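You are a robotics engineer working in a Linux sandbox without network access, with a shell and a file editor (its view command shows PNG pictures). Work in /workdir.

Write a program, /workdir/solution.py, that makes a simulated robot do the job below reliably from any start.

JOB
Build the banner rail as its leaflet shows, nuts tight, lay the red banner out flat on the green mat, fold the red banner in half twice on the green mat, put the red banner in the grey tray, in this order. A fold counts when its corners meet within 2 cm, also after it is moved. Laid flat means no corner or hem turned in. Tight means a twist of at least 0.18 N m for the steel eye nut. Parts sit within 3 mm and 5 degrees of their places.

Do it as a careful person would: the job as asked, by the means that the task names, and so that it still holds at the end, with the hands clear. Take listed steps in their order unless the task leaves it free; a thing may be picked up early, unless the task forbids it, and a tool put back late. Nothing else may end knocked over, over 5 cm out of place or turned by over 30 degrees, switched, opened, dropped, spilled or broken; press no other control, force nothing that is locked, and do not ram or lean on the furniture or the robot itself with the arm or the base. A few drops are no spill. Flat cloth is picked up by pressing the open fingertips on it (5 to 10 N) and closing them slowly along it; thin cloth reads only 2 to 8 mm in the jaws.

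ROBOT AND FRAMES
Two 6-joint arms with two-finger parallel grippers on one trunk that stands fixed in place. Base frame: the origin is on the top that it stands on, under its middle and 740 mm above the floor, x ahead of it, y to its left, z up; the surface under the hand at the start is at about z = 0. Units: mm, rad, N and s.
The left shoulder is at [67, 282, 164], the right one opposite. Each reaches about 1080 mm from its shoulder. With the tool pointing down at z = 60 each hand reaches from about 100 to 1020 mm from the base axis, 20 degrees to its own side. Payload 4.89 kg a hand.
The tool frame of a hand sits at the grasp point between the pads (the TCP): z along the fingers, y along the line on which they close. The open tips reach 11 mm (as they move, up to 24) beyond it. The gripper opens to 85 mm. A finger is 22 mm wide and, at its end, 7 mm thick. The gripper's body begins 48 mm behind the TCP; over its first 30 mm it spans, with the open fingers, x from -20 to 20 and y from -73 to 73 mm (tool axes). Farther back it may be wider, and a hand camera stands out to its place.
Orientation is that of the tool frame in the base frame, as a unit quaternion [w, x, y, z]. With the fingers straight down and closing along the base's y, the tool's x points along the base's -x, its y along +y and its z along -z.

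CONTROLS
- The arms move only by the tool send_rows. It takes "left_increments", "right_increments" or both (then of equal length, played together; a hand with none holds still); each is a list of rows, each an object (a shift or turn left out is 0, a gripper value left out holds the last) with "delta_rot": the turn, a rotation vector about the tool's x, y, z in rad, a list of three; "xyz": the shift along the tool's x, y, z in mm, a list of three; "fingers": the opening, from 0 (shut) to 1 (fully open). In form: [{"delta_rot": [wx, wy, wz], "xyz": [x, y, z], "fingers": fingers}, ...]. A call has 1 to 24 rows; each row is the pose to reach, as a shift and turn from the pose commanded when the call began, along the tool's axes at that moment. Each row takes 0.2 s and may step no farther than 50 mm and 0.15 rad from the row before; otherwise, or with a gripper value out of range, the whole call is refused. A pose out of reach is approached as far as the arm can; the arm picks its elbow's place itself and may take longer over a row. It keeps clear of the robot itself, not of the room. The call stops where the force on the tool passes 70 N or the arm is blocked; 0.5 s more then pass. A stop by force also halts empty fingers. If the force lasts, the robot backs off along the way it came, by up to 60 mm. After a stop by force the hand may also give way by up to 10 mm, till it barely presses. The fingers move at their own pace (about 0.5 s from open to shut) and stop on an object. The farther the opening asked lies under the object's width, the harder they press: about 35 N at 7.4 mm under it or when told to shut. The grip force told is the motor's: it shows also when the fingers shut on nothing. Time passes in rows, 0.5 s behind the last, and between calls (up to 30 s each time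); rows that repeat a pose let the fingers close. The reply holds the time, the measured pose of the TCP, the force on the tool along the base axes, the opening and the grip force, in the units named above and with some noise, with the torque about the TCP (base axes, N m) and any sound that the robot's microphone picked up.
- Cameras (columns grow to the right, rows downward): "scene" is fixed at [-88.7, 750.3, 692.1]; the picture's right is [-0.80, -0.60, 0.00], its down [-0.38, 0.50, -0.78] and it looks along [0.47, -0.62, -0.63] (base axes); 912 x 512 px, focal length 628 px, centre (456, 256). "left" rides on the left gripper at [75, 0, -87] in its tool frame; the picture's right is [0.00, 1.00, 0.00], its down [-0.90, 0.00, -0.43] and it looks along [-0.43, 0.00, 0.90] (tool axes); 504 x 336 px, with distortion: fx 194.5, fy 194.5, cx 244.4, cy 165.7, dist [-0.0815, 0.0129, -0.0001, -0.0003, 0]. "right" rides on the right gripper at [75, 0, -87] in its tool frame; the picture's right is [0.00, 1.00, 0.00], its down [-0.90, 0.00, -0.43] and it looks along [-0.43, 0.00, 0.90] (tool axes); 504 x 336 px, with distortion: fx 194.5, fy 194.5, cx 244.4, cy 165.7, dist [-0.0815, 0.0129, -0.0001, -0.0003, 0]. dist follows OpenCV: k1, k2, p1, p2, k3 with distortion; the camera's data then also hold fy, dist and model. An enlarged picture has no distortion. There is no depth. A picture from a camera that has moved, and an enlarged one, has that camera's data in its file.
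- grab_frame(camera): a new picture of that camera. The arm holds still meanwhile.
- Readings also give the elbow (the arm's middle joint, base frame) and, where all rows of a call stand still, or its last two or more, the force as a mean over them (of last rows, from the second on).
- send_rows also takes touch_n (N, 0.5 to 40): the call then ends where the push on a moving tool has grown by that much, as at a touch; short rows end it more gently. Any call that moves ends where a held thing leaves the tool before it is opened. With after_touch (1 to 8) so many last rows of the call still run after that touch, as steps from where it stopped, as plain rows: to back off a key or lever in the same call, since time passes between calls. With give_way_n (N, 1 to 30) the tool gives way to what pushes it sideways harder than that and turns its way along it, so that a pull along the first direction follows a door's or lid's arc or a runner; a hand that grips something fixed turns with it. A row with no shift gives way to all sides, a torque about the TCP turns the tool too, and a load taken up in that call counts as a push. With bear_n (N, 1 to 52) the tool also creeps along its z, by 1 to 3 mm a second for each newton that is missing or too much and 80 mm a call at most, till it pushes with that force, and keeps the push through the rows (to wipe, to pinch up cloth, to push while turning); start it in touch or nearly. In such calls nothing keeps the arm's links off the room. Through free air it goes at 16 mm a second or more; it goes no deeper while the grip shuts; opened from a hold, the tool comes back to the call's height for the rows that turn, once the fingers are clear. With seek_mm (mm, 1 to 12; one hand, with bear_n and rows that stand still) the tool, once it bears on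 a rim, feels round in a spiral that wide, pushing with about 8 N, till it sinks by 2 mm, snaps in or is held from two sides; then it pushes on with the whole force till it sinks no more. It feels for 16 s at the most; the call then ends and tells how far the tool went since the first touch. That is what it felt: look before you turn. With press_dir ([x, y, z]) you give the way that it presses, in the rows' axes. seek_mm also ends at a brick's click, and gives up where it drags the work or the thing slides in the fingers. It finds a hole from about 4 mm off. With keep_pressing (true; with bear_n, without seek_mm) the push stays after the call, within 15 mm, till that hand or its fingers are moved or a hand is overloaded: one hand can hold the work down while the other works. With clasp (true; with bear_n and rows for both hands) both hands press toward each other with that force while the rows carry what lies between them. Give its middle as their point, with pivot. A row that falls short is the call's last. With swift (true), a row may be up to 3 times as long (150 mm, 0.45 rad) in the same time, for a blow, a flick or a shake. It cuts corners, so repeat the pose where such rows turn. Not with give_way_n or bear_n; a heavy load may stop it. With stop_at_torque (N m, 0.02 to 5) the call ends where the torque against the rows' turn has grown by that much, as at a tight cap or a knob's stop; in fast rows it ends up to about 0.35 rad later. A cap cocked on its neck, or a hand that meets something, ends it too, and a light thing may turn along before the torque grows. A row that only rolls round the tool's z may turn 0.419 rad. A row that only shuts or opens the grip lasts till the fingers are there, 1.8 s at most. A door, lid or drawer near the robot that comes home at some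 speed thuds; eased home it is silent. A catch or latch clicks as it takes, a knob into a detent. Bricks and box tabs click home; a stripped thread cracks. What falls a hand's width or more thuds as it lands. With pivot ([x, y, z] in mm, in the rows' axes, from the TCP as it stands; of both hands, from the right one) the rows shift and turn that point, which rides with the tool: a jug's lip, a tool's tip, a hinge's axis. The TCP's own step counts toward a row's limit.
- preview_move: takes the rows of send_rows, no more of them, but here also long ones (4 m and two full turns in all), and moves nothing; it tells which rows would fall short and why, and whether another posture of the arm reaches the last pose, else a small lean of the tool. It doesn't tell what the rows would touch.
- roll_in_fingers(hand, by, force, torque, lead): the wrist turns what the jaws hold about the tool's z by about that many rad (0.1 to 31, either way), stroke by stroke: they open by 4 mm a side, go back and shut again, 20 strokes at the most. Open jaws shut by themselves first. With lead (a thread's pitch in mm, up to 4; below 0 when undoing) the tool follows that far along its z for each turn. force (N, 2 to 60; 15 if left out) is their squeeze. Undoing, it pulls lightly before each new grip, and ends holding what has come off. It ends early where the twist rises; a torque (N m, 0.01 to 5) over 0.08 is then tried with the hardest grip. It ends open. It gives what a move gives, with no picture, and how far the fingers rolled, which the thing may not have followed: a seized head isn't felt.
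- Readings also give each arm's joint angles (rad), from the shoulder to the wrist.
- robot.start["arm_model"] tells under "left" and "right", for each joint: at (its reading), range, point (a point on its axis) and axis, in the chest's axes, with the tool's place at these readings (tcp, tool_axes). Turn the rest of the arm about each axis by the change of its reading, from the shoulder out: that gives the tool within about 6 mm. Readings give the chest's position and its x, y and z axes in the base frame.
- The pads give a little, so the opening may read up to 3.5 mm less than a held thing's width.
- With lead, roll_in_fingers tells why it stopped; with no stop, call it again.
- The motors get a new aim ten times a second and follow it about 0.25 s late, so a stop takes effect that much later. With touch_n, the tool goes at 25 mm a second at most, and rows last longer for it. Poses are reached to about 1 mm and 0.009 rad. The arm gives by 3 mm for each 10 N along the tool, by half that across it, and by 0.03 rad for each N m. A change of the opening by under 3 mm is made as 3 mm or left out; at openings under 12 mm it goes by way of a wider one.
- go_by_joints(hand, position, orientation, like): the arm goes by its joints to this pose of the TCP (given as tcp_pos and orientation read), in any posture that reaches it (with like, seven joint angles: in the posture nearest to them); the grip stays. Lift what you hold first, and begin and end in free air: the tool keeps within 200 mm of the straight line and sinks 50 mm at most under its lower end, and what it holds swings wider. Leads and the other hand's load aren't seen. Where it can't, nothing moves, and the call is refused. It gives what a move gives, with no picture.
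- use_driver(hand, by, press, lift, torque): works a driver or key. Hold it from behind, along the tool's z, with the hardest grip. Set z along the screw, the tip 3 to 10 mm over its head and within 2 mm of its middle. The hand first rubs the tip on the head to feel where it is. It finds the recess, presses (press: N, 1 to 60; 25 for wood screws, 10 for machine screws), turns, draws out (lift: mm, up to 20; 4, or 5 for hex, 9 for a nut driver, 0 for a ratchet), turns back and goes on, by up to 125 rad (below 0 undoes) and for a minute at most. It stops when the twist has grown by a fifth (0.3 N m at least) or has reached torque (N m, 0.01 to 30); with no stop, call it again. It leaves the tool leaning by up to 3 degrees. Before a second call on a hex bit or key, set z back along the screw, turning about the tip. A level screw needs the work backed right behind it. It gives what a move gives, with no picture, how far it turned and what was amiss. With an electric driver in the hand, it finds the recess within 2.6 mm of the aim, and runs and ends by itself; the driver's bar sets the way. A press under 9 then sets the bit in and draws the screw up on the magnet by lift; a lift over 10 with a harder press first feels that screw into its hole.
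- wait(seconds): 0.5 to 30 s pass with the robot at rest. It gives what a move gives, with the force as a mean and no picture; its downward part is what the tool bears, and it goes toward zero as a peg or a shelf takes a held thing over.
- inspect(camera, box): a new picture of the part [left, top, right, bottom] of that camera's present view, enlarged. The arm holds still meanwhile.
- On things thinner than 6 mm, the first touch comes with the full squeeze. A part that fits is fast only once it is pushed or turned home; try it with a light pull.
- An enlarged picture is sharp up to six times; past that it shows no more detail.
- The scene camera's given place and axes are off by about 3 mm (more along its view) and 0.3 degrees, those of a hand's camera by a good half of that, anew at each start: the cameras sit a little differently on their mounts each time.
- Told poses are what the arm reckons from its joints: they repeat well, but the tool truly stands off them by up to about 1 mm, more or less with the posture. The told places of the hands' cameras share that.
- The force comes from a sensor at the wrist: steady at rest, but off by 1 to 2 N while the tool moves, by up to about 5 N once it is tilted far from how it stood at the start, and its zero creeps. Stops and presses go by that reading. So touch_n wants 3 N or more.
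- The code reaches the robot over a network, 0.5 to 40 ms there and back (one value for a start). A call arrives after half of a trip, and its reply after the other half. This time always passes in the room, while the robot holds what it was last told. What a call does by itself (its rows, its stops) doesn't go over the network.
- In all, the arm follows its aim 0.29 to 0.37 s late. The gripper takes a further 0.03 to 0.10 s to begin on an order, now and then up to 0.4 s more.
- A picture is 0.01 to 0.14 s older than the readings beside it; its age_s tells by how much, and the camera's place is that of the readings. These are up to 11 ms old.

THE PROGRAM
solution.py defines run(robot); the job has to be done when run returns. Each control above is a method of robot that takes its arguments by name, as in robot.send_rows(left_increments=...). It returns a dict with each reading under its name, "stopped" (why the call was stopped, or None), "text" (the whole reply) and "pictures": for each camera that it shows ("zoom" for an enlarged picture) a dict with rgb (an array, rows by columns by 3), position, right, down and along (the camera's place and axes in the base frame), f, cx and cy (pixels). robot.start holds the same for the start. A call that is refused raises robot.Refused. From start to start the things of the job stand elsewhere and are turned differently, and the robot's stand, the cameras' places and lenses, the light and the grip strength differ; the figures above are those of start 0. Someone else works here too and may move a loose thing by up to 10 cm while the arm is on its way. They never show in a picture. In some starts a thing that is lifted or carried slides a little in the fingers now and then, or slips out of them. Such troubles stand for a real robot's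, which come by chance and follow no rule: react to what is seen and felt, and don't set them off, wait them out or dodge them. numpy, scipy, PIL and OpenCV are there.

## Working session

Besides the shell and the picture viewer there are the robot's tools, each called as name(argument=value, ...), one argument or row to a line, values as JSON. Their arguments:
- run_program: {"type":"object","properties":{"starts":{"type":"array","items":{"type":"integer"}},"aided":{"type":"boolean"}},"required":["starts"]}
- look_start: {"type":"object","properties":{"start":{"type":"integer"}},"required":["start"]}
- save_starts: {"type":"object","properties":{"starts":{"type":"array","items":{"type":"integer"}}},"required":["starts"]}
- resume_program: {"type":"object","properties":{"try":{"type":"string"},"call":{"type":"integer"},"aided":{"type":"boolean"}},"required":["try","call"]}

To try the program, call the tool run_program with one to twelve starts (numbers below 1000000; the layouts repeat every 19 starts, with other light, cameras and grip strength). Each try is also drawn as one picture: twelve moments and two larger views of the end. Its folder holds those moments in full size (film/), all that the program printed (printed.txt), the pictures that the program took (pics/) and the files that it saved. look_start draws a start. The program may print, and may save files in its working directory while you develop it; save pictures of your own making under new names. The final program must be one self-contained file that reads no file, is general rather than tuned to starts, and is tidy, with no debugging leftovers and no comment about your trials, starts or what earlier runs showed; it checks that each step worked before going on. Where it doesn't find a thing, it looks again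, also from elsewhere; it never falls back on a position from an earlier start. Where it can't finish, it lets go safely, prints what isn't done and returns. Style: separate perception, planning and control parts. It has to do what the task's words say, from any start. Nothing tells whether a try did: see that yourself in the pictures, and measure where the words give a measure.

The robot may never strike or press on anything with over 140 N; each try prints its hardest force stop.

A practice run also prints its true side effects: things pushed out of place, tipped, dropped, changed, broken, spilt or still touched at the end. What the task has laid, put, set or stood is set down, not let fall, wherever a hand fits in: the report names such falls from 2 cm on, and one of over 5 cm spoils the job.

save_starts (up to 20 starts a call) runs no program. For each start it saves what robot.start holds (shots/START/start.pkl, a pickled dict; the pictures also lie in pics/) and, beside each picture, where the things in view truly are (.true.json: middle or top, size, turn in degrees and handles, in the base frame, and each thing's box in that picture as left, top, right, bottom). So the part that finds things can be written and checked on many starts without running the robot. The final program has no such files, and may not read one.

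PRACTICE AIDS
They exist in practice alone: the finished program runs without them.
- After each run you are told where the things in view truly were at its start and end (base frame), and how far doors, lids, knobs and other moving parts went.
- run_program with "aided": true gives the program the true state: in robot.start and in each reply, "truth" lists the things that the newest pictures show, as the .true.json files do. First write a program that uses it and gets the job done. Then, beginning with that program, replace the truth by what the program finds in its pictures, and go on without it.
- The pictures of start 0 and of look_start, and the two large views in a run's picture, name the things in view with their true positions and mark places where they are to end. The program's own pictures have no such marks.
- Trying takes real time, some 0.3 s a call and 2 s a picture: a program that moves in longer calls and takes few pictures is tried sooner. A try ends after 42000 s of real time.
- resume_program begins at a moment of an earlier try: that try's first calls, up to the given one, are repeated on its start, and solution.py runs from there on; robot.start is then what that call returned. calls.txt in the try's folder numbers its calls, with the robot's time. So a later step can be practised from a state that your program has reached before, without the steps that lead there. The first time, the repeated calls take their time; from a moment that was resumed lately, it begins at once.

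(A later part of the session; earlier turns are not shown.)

```bash
cd /workdir && cat src/70_cloth.py
```

```text
# ======================================================================================
# Control: handling cloth
# ======================================================================================

SURVEY_HALF = vec(200, 340)
LOOKOUTS = ((400, -480), (250, -100), (480, 100))


class Fingers:
    """Looks at the banner, pinches it up, carries it, lets it go and slides it."""

    def __init__(self, arms, eyes, scene):
        self.arms, self.eyes, self.scene = arms, eyes, scene

    def standby(self, hand):
        return at_height(on_mat(self.scene.mat, 30, SIDE[hand] * 440), 280), tool(ahead_of(self.scene.mat))

    def look_over(self, xy, height=370.0):
        """Takes the right hand high above a place, and the left one out of its way."""
        arms, mat = self.arms, self.scene.mat
        away = xy - ARM_BASE["right"]
        xy = ARM_BASE["right"] + unit(away) * np.clip(norm(away), 290, 750)
        if arms.position("left")[1] < xy[1] + 120 or norm(arms.position("left") - arms.position("right")) < 300:
            aside = aloft("right", at_height(on_mat(mat, -60, -190), 230), ahead_of(mat))
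            arms.travel({"left": self.standby("left"), "right": aside}, 140, opening=44)
        arms.travel({"left": self.standby("left"), "right": (at_height(xy, height), tool(ahead_of(mat)))}, 140, opening=44)

    def survey(self):
        """The banner as the right hand sees it from above."""
        mat = self.scene.mat
        self.look_over(on_mat(mat, -20, 0))
        cloth = find_cloth(self.eyes.area("right", mat.xy, SURVEY_HALF), mat, mat.xy, SURVEY_HALF)
        if cloth and not cloth.cut_off:
            return cloth
        for lookout in (None,) + LOOKOUTS:
            if lookout:
                self.look_over(vec(*lookout))
            cloth = find_cloth(self.eyes.whole("right"), mat, mat.xy, vec(400, 700), 2.5)
            if cloth:
                self.look_over(vec(cloth.centre[0] + 30, min(cloth.centre[1], mat.xy[1] + 120)))
                return find_cloth(self.eyes.area("right", cloth.centre, 290), mat, cloth.centre, 290) or cloth
        raise Failed("the banner is not to be seen")

    def tips(self, hand):
        position, axes = self.arms.aim[hand]
        return position + TIP_REACH * axes[:, 2]

    def holds(self, hand):
        return self.arms.width(hand) > 0.4

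    def carry(self, stages, **options):
        """Follows stages with cloth in the hands that they name."""
        self.arms.follow(stages, **options)
        for hand in HANDS:
            goals = [stage[hand][0] for stage in stages if hand in stage]
            if goals and not self.holds(hand):
                raise Mishap(f"the banner slipped out of the {hand} hand")
            if goals:
                self.arms.expect_at(hand, goals[-1], 15.0)

    def rise(self, hands, height, step=30):
        self.arms.follow([{hand: (self.arms.position(hand) + height * UP,) for hand in hands}], step=step)

    def come_over(self, touches, cloth, thickness):
        """Brings the hands over their spots and sees that the cloth, if one is given, lies where it lay."""
        over = {touch.hand: hovering(touch, 76)[:2] for touch in touches}
        idle = other(touches[0].hand)
        if idle not in over and not 0.4 < self.arms.width(idle) < 16:
            over[idle] = self.standby(idle)
        self.arms.travel(over, 130, opening=max(touches[0].opening, 20))
        if cloth:
            self.expect_unmoved(touches[-1], cloth, 1.5 * thickness)

    def come_down(self, touches, cloth, thickness):
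        self.come_over(touches, cloth, thickness)
        self.arms.follow([{touch.hand: hovering(touch, thickness) for touch in touches}], step=30)

    def expect_unmoved(self, touch, cloth, slack):
        """Compares what a hand sees round its spot with the cloth as it was seen before."""
        near = find_cloth(self.eyes.area(touch.hand, touch.spot, 100), self.scene.mat, touch.spot, 100, 2.0)
        if near:
            depths = cloth.depth(near.plan.xy[near.plan.seen])
            if np.mean(np.where(near.mask[near.plan.seen], depths < -slack, depths > slack)) < 0.06:
                return
        raise Mishap("the banner is no longer where it was seen")

    def press(self, strokes, force, gap):
        """Presses on the cloth, gap below the fingertips, and runs {hand: [(level shift, opening)]} on it."""
        tracks = {}
        for hand, stroke in strokes.items():
            position, axes = self.arms.aim[hand]
            tracks[hand] = [(position, axes, None)] * (3 + math.ceil(gap / 3)) + [
                (position + at_height(shift, 0), axes, opening) for shift, opening in stroke]
        self.arms.play(tracks, bear_n=force)

    def pinch(self, pinches, cloth, thickness):
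        """Pinches the cloth up a little; puts it back and says so if a hand has nothing."""
        self.come_down(pinches, cloth, thickness)
        count, strokes = max(3, round(pinches[0].opening / 15)), {}
        for pinch in pinches:
            shares = [0] * (pinch.lead > 0) + [k / count for k in range(1, count + 1)] + [1]
            strokes[pinch.hand] = [(pinch.inward * (pinch.lead + share * pinch.drift * pinch.opening / 2),
                                    pinch.opening * (1 - share)) for share in shares]
        self.press(strokes, 7.0, thickness)
        self.rise(strokes, 25, 13)
        caught = all(map(self.holds, strokes))
        if not caught:
            self.rise(strokes, -20, 20)
            self.unpinch(pinches)
        return caught

    def unpinch(self, pinches, extra=0.0):
        """Sets the fingertips down and spreads the ridge between them, the outer one going further by extra."""
        self.press({pinch.hand: [(-pinch.inward * share * (pinch.drift * pinch.opening / 2 + extra), pinch.opening * share)
                                 for share in (1 / 3, 2 / 3, 1, 1)] for pinch in pinches}, 5.0, 6.0)
        self.rise([pinch.hand for pinch in pinches], 60)

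    def draw_off(self, stage):
        """Eases the jaws and takes them off the cloth by way of a stage, which lays the held ridge down."""
        self.arms.follow([{hand: (None, None, 18) for hand in stage}, stage,
                          {hand: (position + 50 * UP,) for hand, (position, _) in stage.items()}], step=25)

    def slide(self, slides, cloth=None):
        """Presses on the banner and moves it over the mat."""
        self.come_down(slides, cloth, 6.0)
        count = int(np.clip(math.ceil(max(norm(slide.shift) for slide in slides) / 12), 2, 18))
        self.press({slide.hand: [(slide.shift * k / count, None) for k in range(1, count + 1)] for slide in slides}, 8.0, 6.0)
        self.rise([slide.hand for slide in slides], 40)

    def wipe(self, wipes, cloth):
        """Runs the shut fingertips just clear of the cloth, which tips over what stands up, and presses at the end."""
        self.come_over(wipes, cloth, 6.0)
        self.arms.follow([{wipe.hand: hovering(wipe._replace(spot=wipe.spot + share * wipe.shift), gap) for wipe in wipes}
                          for share, gap in ((0, 5), (0.24, 4.5), (0.44, 8), (0.76, 7), (1, 4))], step=25)
        self.press({wipe.hand: [] for wipe in wipes}, 8.0, 4.0)
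        self.arms.follow([{wipe.hand: (self.arms.position(wipe.hand) + height * UP, None, opening) for wipe in wipes}
                          for height, opening in ((20, 0), (50, 30))])

    def recover(self):
        """After a mishap: lays what is still held on the mat, and draws the hands up and out."""
        arms, mat = self.arms, self.scene.mat
        holding = [hand for hand in HANDS if 0.4 < arms.width(hand) < 16]
        if holding:
            spread = 130 if len(holding) > 1 else 190
            yaws = {hand: split_yaw(arms.aim[hand][1])[0] for hand in holding}
            lift = {hand: aloft(hand, at_height(self.tips(hand), max(self.tips(hand)[2], 110)), yaws[hand]) for hand in holding}
            over, down = ({hand: aloft(hand, at_height(on_mat(mat, 30, SIDE[hand] * spread), height), yaws[hand])
                           for hand in holding} for height in (110, 22))
            arms.follow([lift, over, down], step=40)
        arms.follow([{hand: (None, None, 44) for hand in HANDS}])
        clear = {}
        for hand in HANDS:
            position = arms.position(hand)
            away = position[:2] - ARM_BASE[hand]
            clear[hand] = (at_height(ARM_BASE[hand] + unit(away) * max(norm(away), 270), max(position[2], 130)),)
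        arms.follow([clear])


class Spreader:
    """Opens the banner.

    Hung from one corner it trails the opposite one. Laid by these two it shows a third, which has a
    long hem in common with the first; laid by that hem it opens. What is left is slid out.
    """

    def __init__(self, arms, eyes, scene, fingers):
        self.arms, self.eyes, self.scene, self.fingers = arms, eyes, scene, fingers
        self.misses, self.hem_lays, self.held_side, self.slides = 0, 0, 0.0, 0
        self.pulled_side = self.bunch = None
        self.wiped = False

    def improve(self, sheet):
        """Takes one step toward a flat banner."""
        if not (self.wipe_tips(sheet) or self.smooth(sheet) or self.by_hem(sheet.cloth)):
            self.by_corners(sheet.cloth)

    def wipe_tips(self, sheet):
        """Lays down tips that curl up, once after the banner has opened; tells whether this was due."""
        if self.wiped or not sheet.is_open():
            return False
        for count, wipes in enumerate(corner_wipes(sheet, self.scene)):
            self.fingers.wipe(wipes, None if count else sheet.cloth)
        self.wiped = True
        return True

    def smooth(self, sheet):
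        """Opens a corner that is turned under, or pulls out slack; tells whether the banner was fit for it."""
        if self.slides >= 6 or not sheet.is_open():
            return False
        self.slides += 1
        if max(sheet.gaps) >= EAR_GAP and self.slides % 3:
            slides = scrape_slides(sheet, int(np.argmax(sheet.gaps)), self.scene)
            if slides:
                self.fingers.slide(slides[:1], sheet.cloth)
                self.fingers.slide(slides[1:])
                return True
        self.pulled_side, slides = stretch_slides(sheet, self.scene, self.pulled_side)
        if slides:
            self.fingers.slide(slides, sheet.cloth)
        return bool(slides)

    def pinch(self, pinches, cloth, thickness):
        caught = self.fingers.pinch(pinches, cloth, thickness)
        self.misses = 0 if caught else self.misses + 1
        if not caught:
            raise Mishap("the fingers did not get the banner")

    def by_hem(self, cloth):
        """Lays the banner by the ends of a long hem; tells whether it had one worth taking."""
        if self.misses > 1 or self.hem_lays >= (3 if cloth.area > 0.85 * BANNER_SIZE.prod() else 1):
            return False
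        for a, b, side in sorted(long_hems(cloth, self.scene.mat), key=lambda hem: (2 * self.held_side + 1) * hem[2]):
            pinches = [leg_pinch(hand, cloth, tip, [leg_toward(tip, partner.xy, 0.9)], self.scene, 6 * self.misses)
                       for hand, tip, partner in (("left", a, b), ("right", b, a))]
            if all(pinches) and (side != self.held_side or cloth.area > 0.9 * BANNER_SIZE.prod()):
                self.pinch(pinches, cloth, 7)
                self.hem_lays += 1
                self.lay_by_hem(pinches, side)
                return True
        return False

    def by_corners(self, cloth):
        """Hangs the banner from its likeliest corner, lays it by a diagonal and, if it can, goes on to a hem."""
        first, front = self.take_first_corner(cloth)
        self.hem_lays, self.held_side, self.bunch, self.wiped = 0, 0.0, None, False
        self.draw_out(first, cloth.centre)
        second = self.take_opposite_corner()
        if second is None:
            self.bunch = self.fingers.tips("right")[:2]
            return self.let_go_of(first)
        self.lay([second, first], 1, 215, (-150, 120), 440, 0)
        self.fingers.unpinch([second], 20)
        third = self.take_next_corner(first, front)
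        if third is None:
            return self.fingers.unpinch([first], 20)
        self.lay_by_hem([third, first], -1)

    def take_first_corner(self, cloth):
        """Returns the right hand's pinch and the face that it holds."""
        options = corner_pinches(cloth, self.scene, self.bunch)[:2]
        if self.misses >= len(options):
            options += filter(lambda option: option[0], [(heap_pinch("right", cloth, self.scene), None)])
        if not options:
            return self.fetch_back(cloth)
        pinch, front = options[self.misses % len(options)]
        self.pinch([pinch], cloth, 14)
        return pinch, front

    def fetch_back(self, cloth):
        """Has the left hand take a banner that lies beyond the right one's reach; it is then laid on the mat."""
        pinch = heap_pinch("left", cloth, self.scene)
        if pinch is None:
            raise Failed("the banner lies out of reach")
        self.pinch([pinch], cloth, 14)
        raise Mishap("the banner lay beyond the right hand's reach")

    def draw_out(self, pinch, middle):
        """Lifts the banner until it hangs free, and draws it along the mat as it comes down."""
        mat = self.scene.mat
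        change, top = pinch.turn_to_partner(mat), on_mat(mat, 0, 220)
        stages = [{"right": aloft("right", at_height(xy, height), pinch.yaw - change * share)}
                  for xy, height, share in ((middle, 200, 2 / 3), ((middle + top) / 2, 400, 1 / 3), (top, 490, 0))]
        self.fingers.carry(stages[:2] + [{**stages[2], "rows": 5}, {"rows": 3}], step=60, swing=0.3)
        self.fingers.carry([{"right": aloft("right", at_height(on_mat(mat, 0, left), height), pinch.yaw)}
                            for left, height in ((195, 470), (-30, 270), (-240, 75))], step=45)

    def let_go_of(self, pinch):
        self.arms.follow([{"right": aloft("right", at_height(self.fingers.tips("right"), 18), pinch.yaw)},
                          {"right": (None, None, 44), "rows": 2}], step=30)

    def look_from_left(self, middle, half):
        mat = self.scene.mat
        self.arms.travel({"left": (at_height(on_mat(mat, -25, 120), 310), tool(ahead_of(mat)))}, 200, opening=44)
        if not self.fingers.holds("right"):
            raise Mishap("the banner slipped out of the right hand")
        return find_cloth(self.eyes.area("left", middle, half), mat, middle, half)

    def take_opposite_corner(self):
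        """Pinches the trailing end with the left hand."""
        held = self.fingers.tips("right")
        for attempt in range(3):
            cloth = self.look_from_left(on_mat(self.scene.mat, 0, 110), vec(170, 230))
            tips = [tip for tip in (cloth.tips() if cloth else []) if norm(tip.xy - held[:2]) > 270]
            if not tips:
                return None
            tip = max(tips, key=lambda tip: norm(tip.xy - held[:2]) + 12 * cornerness(tip))
            toward = unit(held[:2] - tip.xy)
            legs = sorted(tip.legs, key=lambda leg: -min(leg.length, 80) - 20 * leg.along @ toward)
            pinch = leg_pinch("left", cloth, tip, legs, self.scene, 6 * attempt)
            if pinch and self.fingers.pinch([pinch], cloth, 9):
                pinch.pull_along(toward)
                return pinch
        return None

    def take_next_corner(self, first, front):
        """Pinches, with the left hand, a corner on top that has a long hem in common with the right hand's."""
        mat, held = self.scene.mat, self.fingers.tips("right")[:2]
        for attempt in range(2):
            cloth = self.look_from_left(on_mat(mat, -10, 40), vec(190, 260))
            tips = [tip for tip in (cloth.tips() if cloth else []) if 330 < norm(tip.xy - held) < 445
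                    and (held - tip.xy) @ direction(ahead_of(mat)) > 100 and leg_toward(tip, held, 0.85)]
            tip = max(tips, key=cornerness, default=None)
            if tip is None or cornerness(tip) < 0 or tip.front != front:
                return None
            pinch = leg_pinch("left", cloth, tip, [leg_toward(tip, held, 0.85)], self.scene, 6 * attempt)
            if pinch and self.fingers.pinch([pinch], cloth, 7):
                first.slant = math.pi / 2 * round(first.slant / (math.pi / 2) + 0.5)
                return pinch
        return None

    def lay_by_hem(self, pinches, side):
        self.held_side, self.slides, self.wiped = side, 0, False
        self.lay(pinches, side, 250, (-165, 140) if side > 0 else (185, -108), 375, 45)
        self.fingers.unpinch(pinches, 20)

    def abreast(self, pinches, ahead, left, gap, height):
        """A stage with both hands side by side over the mat."""
        spots = {hand: on_mat(self.scene.mat, ahead, left + SIDE[hand] * gap / 2) for hand in HANDS}
        return {pinch.hand: aloft(pinch.hand, at_height(spots[pinch.hand], height), pinch.yaw) for pinch in pinches}

    def tauten(self, stage_for, gap, longest):
        """Widens the gap between the hands until the cloth pulls; returns the gap."""
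        arms, way = self.arms, at_height(self.scene.mat.basis[0], 0)
        slack = arms.force("right") - arms.force("left")
        while gap < longest:
            pull = (arms.force("right") - arms.force("left") - slack) @ way / 2
            if pull > 0.9:
                return gap - min(10.0, 2 * pull)
            gap = min(longest, gap + (20 if pull < 0.4 else 10))
            self.fingers.carry([stage_for(gap), {}, {}])
        return gap

    def lay(self, pinches, way, depth, course, longest, left):
        """Lifts the banner by two pinches until it hangs by depth, and draws it over the mat as it comes down."""
        mat, (start, end) = self.scene.mat, course
        tips = {hand: self.fingers.tips(hand) for hand in HANDS}
        gap = min(longest, norm(tips["left"] - tips["right"]))
        changes = {pinch.hand: pinch.turn_to_partner(mat) for pinch in pinches}
        stages = []
        for share, height in ((0.3, 0.5 * depth), (0.65, 0.9 * depth), (1.0, depth + 45)):
            stages.append({})
            for pinch in pinches:
                goal = on_mat(mat, start, left + SIDE[pinch.hand] * gap / 2)
                xy = goal + (1 - share) * (tips[pinch.hand][:2] - goal)
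                yaw = pinch.yaw - (1 - share) * changes[pinch.hand]
                stages[-1][pinch.hand] = aloft(pinch.hand, at_height(xy, height), yaw)
        self.fingers.carry(stages + [{"rows": 3}], step=45)
        gap = self.tauten(lambda gap: self.abreast(pinches, start, left, gap, depth + 45), gap, longest)
        stages = [self.abreast(pinches, start + way * ahead, left, gap - 8 * (height < 50), height)
                  for ahead, height in descent(depth, abs(end - start))]
        last = {"rows": 2}
        for pinch in pinches:
            spot = on_mat(mat, end, left + SIDE[pinch.hand] * (gap / 2 - 20))
            axes = stance(pinch.hand, [spot, spot - pinch.inward * 42], pinch.yaw, pinch.opening, self.scene)
            axes = aloft(pinch.hand, at_height(spot, 0), pinch.yaw)[1] if axes is None else axes
            last[pinch.hand] = by_tips(at_height(spot, MAT_TOP + 7 + 11 * abs(axes[2, 0])), axes)
        self.fingers.carry(stages + [last], step=42)


class Folder:
    """Folds the banner by lifting it at the line of the fold and drawing it down over the mat."""

    SPINE_OPENING, GATHERED, EASE = 78, 30, 13

    def __init__(self, arms, scene, fingers):
        self.arms, self.scene, self.fingers = arms, scene, fingers

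    def held_at(self, pinches, middle, height, way, tilt, share=1.0):
        """A stage with the held line turned, by this share, square to the way, and the hands leaning that way by tilt."""
        line = pinches[0].spot - pinches[1].spot
        square = across(way) * np.sign(across(way) @ direction(ahead_of(self.scene.mat)))
        turned, stage = share * wrap(heading(square) - heading(line)), {}
        for pinch in pinches:
            spot = middle + direction(heading(line) + turned) * SIDE[pinch.hand] * norm(line) / 2
            axes = leaned(turn(UP * turned) @ pinch.axes, heading(way), tilt)
            stage[pinch.hand] = in_reach(pinch.hand, at_height(spot, height), axes)
        return stage

    def drape(self, pinches, lift, way, depth, course, tilt):
        """After the stages of the lift, lets the banner hang from the held line and draws it along as it comes down."""
        start, end = course
        stages = lift + [self.held_at(pinches, start, depth + 24, way, 0.3)]
        stages += [self.held_at(pinches, start + unit(end - start) * ahead, height, way, lean)
                   for (ahead, height), lean in zip(descent(depth, norm(end - start)), (0.35, 0.35, 0.35, tilt))]
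        self.fingers.carry(stages + [self.held_at(pinches, end, 12, way, tilt)], step=30)
        self.fingers.draw_off(self.held_at(pinches, end + 58 * tilt * way, 46 * tilt, way, tilt))

    def first_fold(self, sheet):
        """Halves the long sides; tells whether the line of the fold was in reach.

        The weave makes hanging cloth lean to one side of its face, so it is drawn along a little aslant.
        """
        mat, (far_left, near_left, near_right, far_right) = self.scene.mat, sheet.corners
        ends = [(far_left + far_right) / 2, (near_left + near_right) / 2]
        pinches = fold_pinches(ends, (10, 10), (0.1, -0.1), (50, 50), self.scene)
        if pinches is None:
            return False
        if not self.fingers.pinch(pinches, sheet.cloth, 6):
            raise Mishap("the fingers did not get the banner")
        lift = [{pinch.hand: (self.arms.aim[pinch.hand][0] + 100 * UP,) for pinch in pinches}]
        slant = 25 if sheet.front else -25
        self.drape(pinches, lift, mat.basis[0], 200, (on_mat(mat, -slant, -115), on_mat(mat, slant, 160)), 0.6)
        return True

    def take_both_layers(self, spine, hems, cloth):
        """The pinch at the first fold raises a ridge for the other hand to follow.

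        That hand gathers the two loose hems only part way and shuts off the mat, where the inner one can give.
        """
        arms, fingers = self.arms, self.fingers
        fingers.come_over([spine, hems], cloth, 10)
        arms.follow([{"left": hovering(spine, 10), "right": hovering(hems, 35)}], step=30)
        fingers.press({"left": [(vec(0, 0), opening) for opening in closing(spine.opening, 0)]}, 7.0, 8)
        arms.follow([{"left": (arms.position("left") + 14 * UP,), "right": hovering(hems, 10)}], step=13)
        fingers.press({"right": [(vec(0, 0), opening) for opening in closing(hems.opening, self.GATHERED)]}, 7.0, 8)
        eased = arms.position("right") + self.EASE * UP
        arms.move("right", eased, opening=self.GATHERED + 4)
        arms.follow([{"right": (eased, None, opening)} for opening in (26, 18, 10, 0, 0)])
        arms.follow([{"right": (None, None, 0)}])
        fingers.rise(HANDS, 20, 13)
        if not (fingers.holds("left") and arms.width("right") > 3.1):
            fingers.rise(HANDS, -25, 20)
            fingers.unpinch([spine, hems])
            raise Mishap("the fingers did not get both layers of the banner")

    def second_fold(self, sheet):
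        """Halves it the other way and turns it so that the new fold faces the tray; tells whether it was in reach."""
        mat, (far_left, near_left, near_right, far_right) = self.scene.mat, sheet.corners
        ends = [(far_left + near_left) / 2, (far_right + near_right) / 2]
        pinches = fold_pinches(ends, (18, 22), (0.2, -0.05), (self.SPINE_OPENING, 85), self.scene)
        if pinches is None:
            return False
        self.take_both_layers(*pinches, sheet.cloth)
        start, end = on_mat(mat, 25, 240), on_mat(mat, 50, 55)
        here, way = (pinches[0].spot + pinches[1].spot) / 2, unit(end - start)
        lift = [self.held_at(pinches, here + share * (start - here), 136, way, 0.3 * share, share)
                for share in (0, 0.25, 0.5, 0.75)]
        self.drape(pinches, lift, way, 114, (start, end), 0.8)
        return True


class Stower:
    """Draws the folded banner by its last fold over the tray's rim and lays it down inside."""

    GRIP = (56, 10)

    def __init__(self, arms, eyes, scene, fingers):
        self.arms, self.eyes, self.scene, self.fingers = arms, eyes, scene, fingers

    def find_tray(self):
        scene = self.scene
        for guess in [scene.tray or beside(scene.mat)] + [Box(xy, ahead_of(scene.mat), TRAY_SIZE) for xy in LOOKOUTS]:
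            self.fingers.look_over(guess.xy + (40, 0), 340)
            scene.tray = find_tray(self.eyes.whole("right"), guess, vec(240, 200))
            if scene.tray:
                return
        raise Failed("the grey tray was not found")

    def stow(self, sheet):
        """Tells whether the folded banner was in reach."""
        fingers, scene = self.fingers, self.scene
        self.find_tray()
        pinch = spine_pinch(sheet, scene, *self.GRIP)
        if pinch is None:
            return False
        if not fingers.pinch([pinch], sheet.cloth, 14):
            raise Mishap("the fingers did not get the folded banner")

        def held_at(xy, height, share=1.0):
            yaw = pinch.yaw + share * wrap(heading(scene.tray.basis[1]) - heading(pinch.inward))
            return {"right": aloft("right", at_height(xy, height), yaw)}

        here, before = fingers.tips("right")[:2], scene.tray.point(0, TRAY_SIZE[1] / 2 + 55)
        if scene.tray.outside(here) > 110:
            fingers.carry([held_at(here + 0.7 * (before - here), 32, 0.7), held_at(before, 62)], step=30)
        else:
            fingers.carry([held_at(here, 62)], step=30)
        scene.tray = find_tray(self.eyes.whole("right"), scene.tray, 120) or scene.tray
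        course = [(side, height) for side, height in ((166, 62), (100, 70), (30, 55), (-45, 22), (-45, 16))
                  if side <= scene.tray.local(fingers.tips("right"))[1] + 20 or side < 0]
        fingers.carry([held_at(scene.tray.point(0, side), height) for side, height in course], step=25)
        fingers.draw_off(held_at(scene.tray.point(0, -65), 34))
        return True

    def survey(self):
        """The banner in the tray, or None if it is not seen there."""
        tray = self.scene.tray
        self.fingers.look_over(tray.xy + (50, 0), 300)
        view = self.eyes.area("right", tray.xy, 200)
        tray = self.scene.tray = find_tray(view, tray, 60) or tray
        cloth = find_cloth(view, Box(tray.xy, tray.angle, TRAY_SIZE - 24), tray.xy, 200, z=TRAY_FLOOR + 5)
        return cloth if cloth and not cloth.cut_off else None


class BannerJob:
    """Looks at the banner again and again, and does what its state calls for."""

    LEFT_TO_DO = ("laying the banner flat", "folding it", "folding it", "putting it in the tray")

    def __init__(self, arms, eyes, scene):
        self.scene, self.fingers = scene, Fingers(arms, eyes, scene)
        self.spreader = Spreader(arms, eyes, scene, self.fingers)
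        self.folder = Folder(arms, scene, self.fingers)
        self.stower = Stower(arms, eyes, scene, self.fingers)
        self.stage = 0  # seen so far, in this order: 1 flat, 2 halved, 3 quartered

    def do(self):
        for _ in range(45):
            try:
                if self.step():
                    return
            except Mishap as mishap:
                print("trying again:", mishap)
                self.fingers.recover()
        raise Failed(self.LEFT_TO_DO[self.stage] + " did not succeed")

    def step(self):
        """Tells whether the banner lies folded in the tray afterwards."""
        mat = self.scene.mat
        sheet = Sheet(self.fingers.survey(), mat)
        on_the_mat = sheet.lies_on(mat, 8)
        if sheet.is_quartered() and (self.stage == 3 or self.stage == 2 and on_the_mat):
            self.stage = 3
            if self.stower.stow(sheet):
                return self.is_stowed()
        elif sheet.is_halved() and (self.stage == 2 or self.stage == 1 and on_the_mat):
            self.stage = 2
            if self.folder.second_fold(sheet):
                return False
        elif sheet.is_flat() and on_the_mat and self.spreader.wiped:
            self.stage = 1
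            if self.folder.first_fold(sheet):
                return False
        self.stage = 0
        self.spreader.improve(sheet)
        return False

    def is_stowed(self):
        cloth = self.stower.survey()
        sheet = cloth and Sheet(cloth, self.scene.tray)
        return bool(sheet) and sheet.is_quartered() and sheet.lies_on(self.scene.tray, 0)
```

```bash
cd /workdir && cat src/30_banner.py src/45_pinches.py
```

```text
# ======================================================================================
# Perception: the banner
# ======================================================================================

BANNER_SIZE, BANNER_TOP = vec(434, 275), 4.5
OUTLINE_STEP = 2.0
EAR_GAP = 8.5
BORDER_INSET, PRINT_WARMTH = 17.0, 0.6
# Stretches of the outline (from, to, allowed miss) in which a straight edge is sought beside a tip.
EDGE_FITS = ((8, 80, 2.6), (26, 90, 2.2), (8, 80, 4.0), (8, 54, 2.2), (6, 34, 2.0))
BLUNT_FITS = ((26, 90, 2.6), (44, 108, 2.6))

# An edge that leaves a tip: its direction, its normal into the cloth, how far it runs straight,
# and whether the border printed on the banner's front runs beside it.
Leg = namedtuple("Leg", "along normal length bordered")
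# A place where the outline juts out. If it has two straight legs, xy is where they meet and gap how far
# the cloth stays from there. The first leg lies clockwise of the second; front tells which face is up.
Tip = namedtuple("Tip", "xy angle inward legs gap front")


def redness(rgb):
    logs = np.log(rgb.astype(np.float32) + 4)
    return logs[..., 0] - logs[..., 1]


def fit_line(points):
    """A point on the best line, its direction from the first point to the last, and the worst miss."""
    middle = points.mean(0)
    along = np.linalg.svd(points - middle, full_matrices=False)[2][0]
    along = along * np.sign(along @ (points[-1] - points[0]))
    return middle, along, float(np.abs((points - middle) @ across(along)).max())


def meet(a, u, b, v):
    return a + u * ((b - a) @ across(v)) / (u @ across(v))


class Cloth:
    """The banner seen from above: its mask in a plan and its outline, counterclockwise."""

    def __init__(self, plan, mask):
        self.plan, self.mask, self.redness = plan, mask, redness(plan.rgb)
        green = plan.seen & (plan.colours()[0] < -0.4)
        self.front_redness = (np.median(self.redness[green]) if green.sum() > 100 else -0.4) + 1.41
        self.area, self.centre = mask.sum() * plan.pitch ** 2, plan.xy[mask].mean(0)
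        self.cut_off = bool((morph(mask, cv2.MORPH_DILATE, 2) & ~np.pad(plan.seen[1:-1, 1:-1], 1)).any())
        self.depths = (ndimage.distance_transform_edt(mask) - ndimage.distance_transform_edt(~mask)) * plan.pitch
        ring = max(cv2.findContours(mask.astype(np.uint8), cv2.RETR_EXTERNAL, cv2.CHAIN_APPROX_NONE)[0], key=len)
        ring = ndimage.gaussian_filter1d(plan.point(ring[::-1, 0]), 1.0, axis=0, mode="wrap")
        lengths = np.r_[0, np.cumsum(np.linalg.norm(np.diff(ring, axis=0), axis=1))]
        marks = np.arange(0, lengths[-1], OUTLINE_STEP)
        self.outline = np.stack([np.interp(marks, lengths, ring[:, k]) for k in (0, 1)], 1)

    def depth(self, points):
        """How far the points lie within the outline; below 0 outside."""
        return self.sample(self.depths, np.atleast_2d(points))

    def stretch(self, index, start, end):
        """The outline from start to end millimetres on from a point of it."""
        steps = np.arange(start, end + np.sign(end - start), np.sign(end - start) * OUTLINE_STEP) / OUTLINE_STEP
        return self.outline[(index + steps.astype(int)) % len(self.outline)]

    def sample(self, image, points):
        return ndimage.map_coordinates(image, np.moveaxis(self.plan.pixel(points), -1, 0)[::-1], order=1, mode="nearest")

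    def straight_run(self, index, way, fits):
        """A point on the straight edge that leaves a point of the outline, its direction and its length."""
        for start, end, slack in fits:
            point, along, miss = fit_line(self.stretch(index, way * start, way * end))
            if miss < slack:
                return point, along, end
        return point, along, 0

    def leg(self, xy, along, normal, length):
        steps = np.arange(26, np.clip(length, 34, 64), 3.0)[:, None, None]
        insets = (BORDER_INSET + np.arange(-5, 6, 1.0))[None, :, None]
        paleness = -self.sample(self.redness, xy + along * steps + normal * insets)
        beside = -self.sample(self.redness, xy + along * steps[:, 0] + normal * 7)
        return Leg(along, normal, length, bool(np.mean(paleness.max(1) - beside > 0.3) > 0.7))

    def tip_at(self, index):
        xy, gap = self.outline[index], 0.0
        close, beyond = ([self.straight_run(index, way, fits) for way in (1, -1)] for fits in (EDGE_FITS, BLUNT_FITS))
        for runs, skew, farthest in ((close, 0.3, 32), ((close[0], beyond[1]), 0.25, 45), ((beyond[0], close[1]), 0.25, 45),
                                     (close, 0.6, 32)):
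            (a, u, length_u), (b, v, length_v) = runs
            angle = (heading(v) - heading(u)) % (2 * math.pi)
            if min(length_u, length_v) > 0 and abs(angle - math.pi / 2) < skew and norm(meet(a, u, b, v) - xy) < farthest:
                xy = meet(a, u, b, v)
                gap = self.distance_to(xy)
                break
        near = self.mask & (np.linalg.norm(self.plan.xy - xy, axis=-1) < 60 + gap)
        legs = (self.leg(xy, u, across(u), length_u), self.leg(xy, v, -across(v), length_v))
        front = np.percentile(self.redness[near & (self.depths > 1)], 65) > self.front_redness
        return Tip(xy, angle, unit(self.plan.xy[near].mean(0) - xy), legs, gap, bool(front))

    def tips(self):
        back, ahead = (np.roll(self.outline, shift, 0) - self.outline for shift in (13, -13))
        angles = (np.arctan2(back[:, 1], back[:, 0]) - np.arctan2(ahead[:, 1], ahead[:, 0])) % (2 * math.pi)
        sharpest = (angles == ndimage.minimum_filter1d(angles, 33, mode="wrap")) & (angles < 2.6)
        tips = []
        for tip in sorted(map(self.tip_at, np.flatnonzero(sharpest)), key=cornerness, reverse=True):
            if all(norm(tip.xy - better.xy) > 15 for better in tips):
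                tips.append(tip)
        return tips

    def distance_to(self, xy):
        return float(np.linalg.norm(self.outline - xy, axis=1).min())

    def handedness(self, tip):
        """1 if a long hem seems to leave a tip as its second leg, -1 if as its first, else 0."""
        steps = np.arange(50, 470, 10.0)
        first, second = (10 * np.cumprod(self.depth(tip.xy + 12 * leg.normal + steps[:, None] * leg.along) > -0.06 * steps).sum()
                         for leg in tip.legs)
        return int(np.sign(second - first)) if max(first, second) > 280 else 0


def cornerness(tip):
    """How surely a tip is one of the banner's own corners, lying open: above 2 it can be trusted."""
    shorter, longer = sorted(leg.length for leg in tip.legs)
    borders = sum(leg.bordered for leg in tip.legs)
    score = 1.0 + min(shorter, 60) / 40 - (longer < 54) - tip.gap / 25 - max(0.0, abs(tip.angle - math.pi / 2) - 0.12) / 0.2
    return max(score, -1.0) + ((-2.0, -1.0, 2.0)[borders] if tip.front or borders else 0.0)


def find_cloth(view, ground, centre, half, pitch=1.5, z=BANNER_TOP):
    """The banner within half of centre, or None. On the ground (mat or tray) its pale print is told from what is bare."""
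    plan = Plan(view, centre, half, z, pitch)
    red = plan.seen & (plan.colours()[0] > 0.3)
    warm, near = warmth(cv2.GaussianBlur(plan.rgb, (0, 0), 0.7)), morph(red, cv2.MORPH_DILATE, 30 / pitch)
    within = plan.seen & (ground.outside(plan.xy) < -4)
    bare = warm[within & ~morph(red, cv2.MORPH_DILATE, 8 / pitch)]
    pale = within & near & (warm > (np.percentile(bare, 30) + PRINT_WARMTH) / 2) if bare.size else red
    mask = morph(red, cv2.MORPH_CLOSE, 4 / pitch) | pale
    mask = largest(ndimage.binary_fill_holes(morph(mask, cv2.MORPH_OPEN, 1)))
    return Cloth(plan, mask) if mask.sum() * pitch ** 2 > 600 else None


class Sheet:
    """Four straight edges fitted to a cloth: corners far left, near left, near right and far right.

    Side k ends at corner k. A corner's gap is the cloth missing there, a side's dent how much it wavers.
    """

    def __init__(self, cloth, mat):
        box = box_round(cloth.plan, cloth.mask)
        frame = Box(box.xy, mat.angle + wrap(box.angle - mat.angle, math.pi / 2), (0, 0))
        local, self.cloth, self.dents, lines = frame.local(cloth.outline), cloth, [], []
        half = np.ptp(local, axis=0) / 2
        for axis, sign in ((1, -1), (0, 1), (1, 1), (0, -1)):
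            along, out = local[:, 1 - axis], sign * local[:, axis]
            edge = (out > 0.3 * half[axis]) & (np.abs(along) < max(half[1 - axis] - 32, 0.5 * half[1 - axis]))
            points = cloth.outline[edge if edge.sum() > 5 else out > 0].astype(np.float32)
            dx, dy, x, y = cv2.fitLine(points, cv2.DIST_HUBER, 2.0, 0.01, 0.01).ravel()
            lines.append((vec(x, y), vec(dx, dy)))
            self.dents.append(float(np.ptp((points - (x, y)) @ vec(-dy, dx))))
        self.corners = np.array([meet(*lines[k], *lines[(k + 1) % 4]) for k in range(4)])
        self.tips = [self.tip_near(corner) for corner in self.corners]
        self.gaps = [min(cloth.distance_to(corner), tip.gap or math.inf) for corner, tip in zip(self.corners, self.tips)]
        self.front = bool(np.percentile(cloth.redness[cloth.mask], 65) > cloth.front_redness)
        self.sides = np.linalg.norm(np.roll(self.corners, 1, 0) - self.corners, axis=1)
        self.skew = abs(norm(self.corners[0] - self.corners[2]) - norm(self.corners[1] - self.corners[3]))

    def tip_near(self, corner):
        cloth = self.cloth
        return cloth.tip_at(np.linalg.norm(cloth.outline - corner - 20 * unit(corner - cloth.centre), axis=1).argmin())

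    def matches(self, size, slack, gap, dent):
        """Whether it is a rectangle of this size (far side first), within these limits."""
        return (np.abs(self.sides - np.tile(size, 2)).max() < slack and self.skew < 2 * slack
                and max(self.gaps) < gap and max(self.dents) < dent)

    def lies_on(self, box, margin=4.0):
        return box.outside(self.corners).max() < margin

    def is_open(self):
        return self.matches(BANNER_SIZE, 42, 27, 26)

    def is_flat(self):
        return self.matches(BANNER_SIZE, 9, EAR_GAP, 9.5)

    def is_halved(self):
        return self.matches(BANNER_SIZE * (0.5, 1) + 1, 13, 12, 14)

    def is_quartered(self):
        size = BANNER_SIZE / 2 + (2, 0)
        return self.matches(size, 17, 16, 16) or self.matches(size[::-1], 17, 16, 16)


# ======================================================================================
# Perception: the tray
# ======================================================================================

TRAY_SIZE, TRAY_RIM, TRAY_FLOOR = vec(322, 222), 36.0, 4.0


def beside(mat):
    """Where the search for the tray begins."""
    return Box(mat.point(-430), mat.angle - math.pi / 2, TRAY_SIZE)


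def find_tray(view, guess, half):
    """The tray within half of a guessed one, or None; what the picture leaves open stays as guessed."""
    plan = Plan(view, guess.xy, half + 220, TRAY_RIM, 4.0)
    hues, grey, light = plan.colours()
    plain = np.abs(hues) < 0.25
    known = view.shows(view.project(np.dstack([plan.xy, np.full(hues.shape, TRAY_RIM)])), past_fingers=True)
    tray = plain & (grey > np.where(light > 0.4, 0.35, 0.6)) & (light > -0.15)
    ground = (hues < -0.4) | (plain & (grey < 0.35) & (light > -0.6))
    evidence = (known * (1.0 * tray - ground)).astype(np.float32)
    cut = np.ceil(np.ones(2) * half / plan.pitch).astype(int)
    best = (-math.inf,)
    for turned in np.arange(-0.7, 0.71, 0.035):
        box = Box(guess.xy, guess.angle + turned, TRAY_SIZE)
        edges = [at_height(box.point(*(TRAY_SIZE / 2 - inset) * (i, j)), z)
                 for i in (-1, 1) for j in (-1, 1) for inset, z in ((0, TRAY_RIM), (6, 0.0))]
        pattern = cv2.fillConvexPoly(np.zeros(hues.shape, np.float32), cv2.convexHull(plan.cast(edges)), 1)
        scores = cv2.matchTemplate(evidence, pattern[cut[1]:-cut[1], cut[0]:-cut[0]], cv2.TM_CCORR)
        shifts = (np.stack(np.meshgrid(*map(np.arange, scores.shape[::-1])), -1) - cut) * plan.pitch
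        scores = scores - 1.5 * np.linalg.norm(shifts, axis=-1) - 150 * abs(turned)
        best = max(best, (scores.max(), turned, *((peak(scores) - cut) * plan.pitch)))
    found = Box(guess.xy + best[2:], guess.angle + best[1], TRAY_SIZE)
    within = evidence[found.outside(plan.xy) < 0]
    return found if (within > 0).sum() > 0.2 * within.size and (within < 0).sum() < 0.06 * within.size else None

# ======================================================================================
# Planning: where to pinch the banner and how to bring it down
# ======================================================================================

TIP_REACH = finger_reach(0)
NEAREST_REACH = 195.0
SIDE = {"left": 1.0, "right": -1.0}


class Pinch:
    """Where open jaws are set on the cloth; inward runs from the outer finger to the inner one.

    The hand first moves inward by lead, and as the jaws close by drift times half the opening: with 1 the
    inner finger stays put. The cloth that is to be pulled taut leaves the jaws at the angle slant from inward.
    """

    def __init__(self, hand, spot, inward, yaw, axes, opening, drift):
        self.hand, self.spot, self.inward, self.yaw, self.axes = hand, np.asarray(spot, float), inward, yaw, axes
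        self.opening, self.drift, self.lead, self.slant = opening, drift, 0.0, 0.0

    def pull_along(self, way):
        self.slant = wrap(heading(way) - heading(self.inward))

    def turn_to_partner(self, mat):
        """Turns so that the pull runs along the mat toward the other hand; returns the angle turned by."""
        change = wrap(ahead_of(mat) - self.slant) - self.yaw
        self.yaw, self.inward = self.yaw + change, direction(heading(self.inward) + change)
        return change


def on_mat(mat, ahead, left):
    return mat.point(left, -ahead)


def ahead_of(mat):
    return mat.angle - math.pi / 2


def by_tips(tips, axes):
    """The pose at which the shut fingertips are at this point."""
    return tips - TIP_REACH * axes[:, 2], axes


def in_reach(hand, tips, axes):
    """A pose in the air; near its own base the hand has to lean away from it."""
    away = heading(tips[:2] - ARM_BASE[hand])
    for lean in np.arange(0, 0.9, 0.02):
        pose = by_tips(tips, leaned(axes, away, lean))
        if norm((pose[0] - WRIST_TO_TCP * pose[1][:, 2])[:2] - ARM_BASE[hand]) > 278:
            break
    return pose


def aloft(hand, tips, yaw):
    return in_reach(hand, tips, tool(yaw))


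def hovering(touch, gap):
    """The pose and opening with which the fingertips stand this far above the mat, on their way to a spot."""
    back = finger_reach(touch.opening) + (gap + 11 * abs(touch.axes[2, 0])) / -touch.axes[2, 2]
    return at_height(touch.spot, MAT_TOP) - back * touch.axes[:, 2], touch.axes, touch.opening


def closing(start, end):
    """Openings, one a row, for jaws that close slowly on cloth."""
    return [*np.linspace(start, end, 6)[1:], end]


def stance(hand, spots, yaw, opening, scene, lean=0.0):
    """Axes with which both fingertips can stand on each spot, leaning as little off lean as can be; or None."""
    for change in (0, 0.12, -0.12, 0.24, -0.24, 0.36, -0.36, 0.48, -0.48, 0.6, -0.6):
        poses = [by_tips(at_height(spot, MAT_TOP), tool(yaw, lean + change)) for spot in spots]
        if all(reach_margin(hand, *pose) > 4 and norm(pose[0][:2] - ARM_BASE[hand]) > NEAREST_REACH
               and scene.hand_room(*pose, opening) > 8 and abs(wrist_roll(hand, *pose)) < 2.9 for pose in poses):
            return poses[0][1]
    return None


def pinch_at(hand, spot, inward, scene, opening=44.0, drift=1.0):
    """A pinch whose inner finger is the one that normally faces the other hand, or None if out of reach."""
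    for way in heading(inward) + vec(0, 0.13, -0.13, 0.26, -0.26):
        yaw = way + SIDE[hand] * math.pi / 2
        axes = stance(hand, [spot, spot + direction(way) * drift * opening / 2], yaw, opening, scene)
        if axes is not None:
            facing = arm_heading(hand, at_height(spot, 0), axes)
            return Pinch(hand, spot, direction(way), facing + wrap(yaw - facing), axes, opening, drift)
    return None


def leg_pinch(hand, cloth, tip, legs, scene, further=0.0):
    """A pinch that closes along a hem beside a tip, on the first of these legs that is in reach."""
    for leg in legs:
        spot = tip.xy + leg.along * (40 + further + np.clip(1.4 * tip.gap - 20, 0, 25)) + leg.normal * 10
        depth = np.mean(cloth.depth([spot + leg.along * step for step in (-10, 0, 26)]))
        pinch = pinch_at(hand, spot + leg.normal * np.clip(10 - depth, -6, 8), leg.along, scene)
        if pinch:
            return pinch
    return None


def corner_pinches(cloth, scene, bunch=None):
    """Pinches for the right hand, each with the face that it holds; the likeliest right-handed corner first.

    Tips near the bunch, a place where a pinch took several layers, come last.
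    """
    options = []
    for tip in cloth.tips():
        pinch = leg_pinch("right", cloth, tip, [leg for leg in tip.legs[::-1] if leg.length > 0], scene)
        if pinch:
            pinch.pull_along(tip.inward)
            jut = min(norm(tip.xy - cloth.centre), 170)
            bunched = bunch is not None and norm(pinch.spot - bunch) < 100
            options.append((cornerness(tip) + jut / 25 + 2 * cloth.handedness(tip) - 10 * bunched, pinch, tip.front))
    return [option[1:] for option in sorted(options, key=lambda option: -option[0])]


def heap_pinch(hand, cloth, scene):
    """A wide pinch as near to the middle of the cloth as is in reach, or None."""
    depths = np.where(cloth.mask, cloth.depths, 0)
    while depths.max() > 8:
        spot = cloth.plan.xy[np.unravel_index(depths.argmax(), depths.shape)]
        for angle in (1.6, 0.8, 2.4, 0.0, 3.1):
            pinch = pinch_at(hand, spot, direction(angle), scene, 70.0, 0.0)
            if pinch:
                return pinch
        depths[np.linalg.norm(cloth.plan.xy - spot, axis=-1) < 35] = 0
    return None


def leg_toward(tip, point, agreement):
    """The straight edge of a tip that runs toward a point, or None."""
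    leg = max(tip.legs, key=lambda leg: leg.along @ (point - tip.xy))
    return leg if leg.length >= 54 and leg.along @ unit(point - tip.xy) > agreement else None


def long_hems(cloth, mat):
    """Pairs of corners, left and right, with a long hem between them, each with the side it lies on (1: far)."""
    corners, hems = [tip for tip in cloth.tips() if cornerness(tip) > 0.8], []
    for a in corners:
        for b in corners:
            span = b.xy - a.xy
            if -span @ mat.basis[0] > 0.6 * norm(span) and -40 < norm(span) - BANNER_SIZE[0] < 25:
                legs = leg_toward(a, b.xy, 0.93), leg_toward(b, a.xy, 0.93)
                if all(legs) and legs[0].normal @ legs[1].normal > 0:
                    hems.append((a, b, -np.sign(legs[0].normal @ across(span))))
    return hems


def descent(depth, run):
    """How far on and how high the fingertips go to draw out cloth that hangs by depth, its hem trailing at once."""
    return [(0.0, depth + 14), (18.0, depth - 4), (50.0, depth - 24), (run - 22, 28.0)]


def fold_pinches(ends, insets, leans, openings, scene):
    """Pinches at both ends of a line, closing across it; each value is given for left and right."""
    pinches = []
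    for hand, end, opposite, inset, lean, opening in zip(HANDS, ends, ends[::-1], insets, leans, openings):
        inward = unit(opposite - end)
        yaw = heading(inward if lean < 0 else -inward)
        axes = stance(hand, [end + inward * inset], yaw, opening, scene, lean)
        if axes is None:
            return None
        pinches.append(Pinch(hand, end + inward * inset, across(inward), yaw, axes, opening, 0.0))
    return pinches


def spine_pinch(sheet, scene, opening=56.0, lead=10.0):
    """A pinch over the middle of the last fold, which faces the robot or the right; None if out of reach."""
    ends = max(((sheet.corners[k - 1], sheet.corners[k]) for k in range(4) if sheet.sides[k] > sheet.sides.mean()),
               key=lambda ends: across(ends[1] - ends[0]).sum())
    inward = across(unit(ends[1] - ends[0]))
    pinch = pinch_at("right", np.mean(ends, 0) + inward * (opening / 2 - lead - 3), inward, scene, opening)
    if pinch:
        pinch.lead = lead
    return pinch


# ======================================================================================
# Planning: sliding the open banner over the mat
# ======================================================================================

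# Fingertips that press on the cloth at spot and move by shift.
Slide = namedtuple("Slide", "hand spot shift axes opening")


def slide_between(hands, start, end, scene, opening=30.0):
    """A slide for the first of these hands that reaches both places, or None."""
    for hand in hands:
        for yaw in ahead_of(scene.mat) - SIDE[hand] * vec(0, 1.57, 0.8, -0.8, -1.57):
            axes = stance(hand, [start, end], yaw, opening, scene)
            if axes is not None:
                return Slide(hand, start, end - start, axes, opening)
    return None


def scrape_slides(sheet, index, scene):
    """Two slides that take a corner which is turned under out past the mat's edge and back, so that it catches there."""
    corner, ear = sheet.corners[index], 1.41 * sheet.gaps[index]
    hands = HANDS if index < 2 else HANDS[::-1]
    for behind, beside in ((index ^ 1, 3 - index), (3 - index, index ^ 1)):
        out, inward = unit(corner - sheet.corners[behind]), unit(sheet.corners[beside] - corner)
        steps = np.arange(0, 200, 2.0)
        track = corner + steps[:, None] * out
        past, free = scene.mat.outside(track), np.logical_and.accumulate(scene.ground_room(track) > -4)
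        usable = free & (past > ear + 8) & (past < ear + 22)
        if usable.any():
            shift = out * steps[usable].max()
            near, far = corner - out * (ear + 30) + inward * 40, sheet.corners[behind] + shift + out * 45 + inward * 35
            slides = [slide_between(hands, near, near + shift, scene), slide_between(hands, far, far - shift - 5 * out, scene)]
            if all(slides):
                return slides
    return None


def corner_wipes(sheet, scene):
    """For each pair of corners, left and right, the wipes out over their tips that are in reach."""
    pairs = []
    for pair in ((0, 3), (1, 2)):
        wipes = []
        for hand, index in zip(HANDS, pair):
            corner, tip = sheet.corners[index], sheet.tips[index]
            out = unit(unit(corner - sheet.corners[index - 1]) + unit(corner - sheet.corners[index - 3]))
            end = (tip.xy if tip.gap and norm(tip.xy - corner) < 14 else corner) + 4 * out
            axes = stance(hand, [end - 50 * out, end], heading(-out), 0.0, scene)
            if axes is not None:
                wipes.append(Slide(hand, end - 50 * out, 50 * out, axes, 0.0))
        pairs.append(wipes)
    return [wipes for wipes in pairs if wipes]


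def wrists_apart(left, right):
    """Whether two hands that slide together keep clear of each other."""
    return all(norm(at_height(left.spot - right.spot + share * (left.shift - right.shift), 0)
                    - (WRIST_TO_TCP + TIP_REACH) * (left.axes[:, 2] - right.axes[:, 2])) > 195 for share in (0, 1))


def stretch_slides(sheet, scene, avoid):
    """The side to pull, and slides for both hands that draw it out from the opposite one and keep all on the mat."""
    options = []
    for side in range(4):
        a, b, c, d = np.roll(sheet.corners, 1 - side, 0)
        along, (length, depth) = unit(c - d), np.roll(BANNER_SIZE, side)
        out = -across(along)
        for pull in range(6, 140, 12):
            ends = [(c + d) / 2 + out * (pull + depth) + along * way * length / 2 for way in (-1, 1)]
            overhang = scene.mat.outside(ends + [c + out * pull, d + out * pull]).max()
            cost = (abs(norm(c - d) - length) + sheet.dents[side - 2] + 3 * max(0.0, overhang + 6) + 0.1 * pull
                    + 10 * (side % 2) + 15 * (side == avoid))
            insets = [26 * (along - out), -26 * (along + out)]
            moves = [(corner + inset, end + inset) for corner, end, inset in zip((a, b), ends, insets)]
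            options.append((cost, side, sorted(moves, key=lambda move: -move[0] @ (0.5, 1))))
    for _, side, moves in sorted(options, key=lambda option: option[0])[:20]:
        slides = [slide_between([hand], *move, scene) for hand, move in zip(HANDS, moves)]
        if all(slides) and wrists_apart(*slides):
            return side, slides
    return None, None
```

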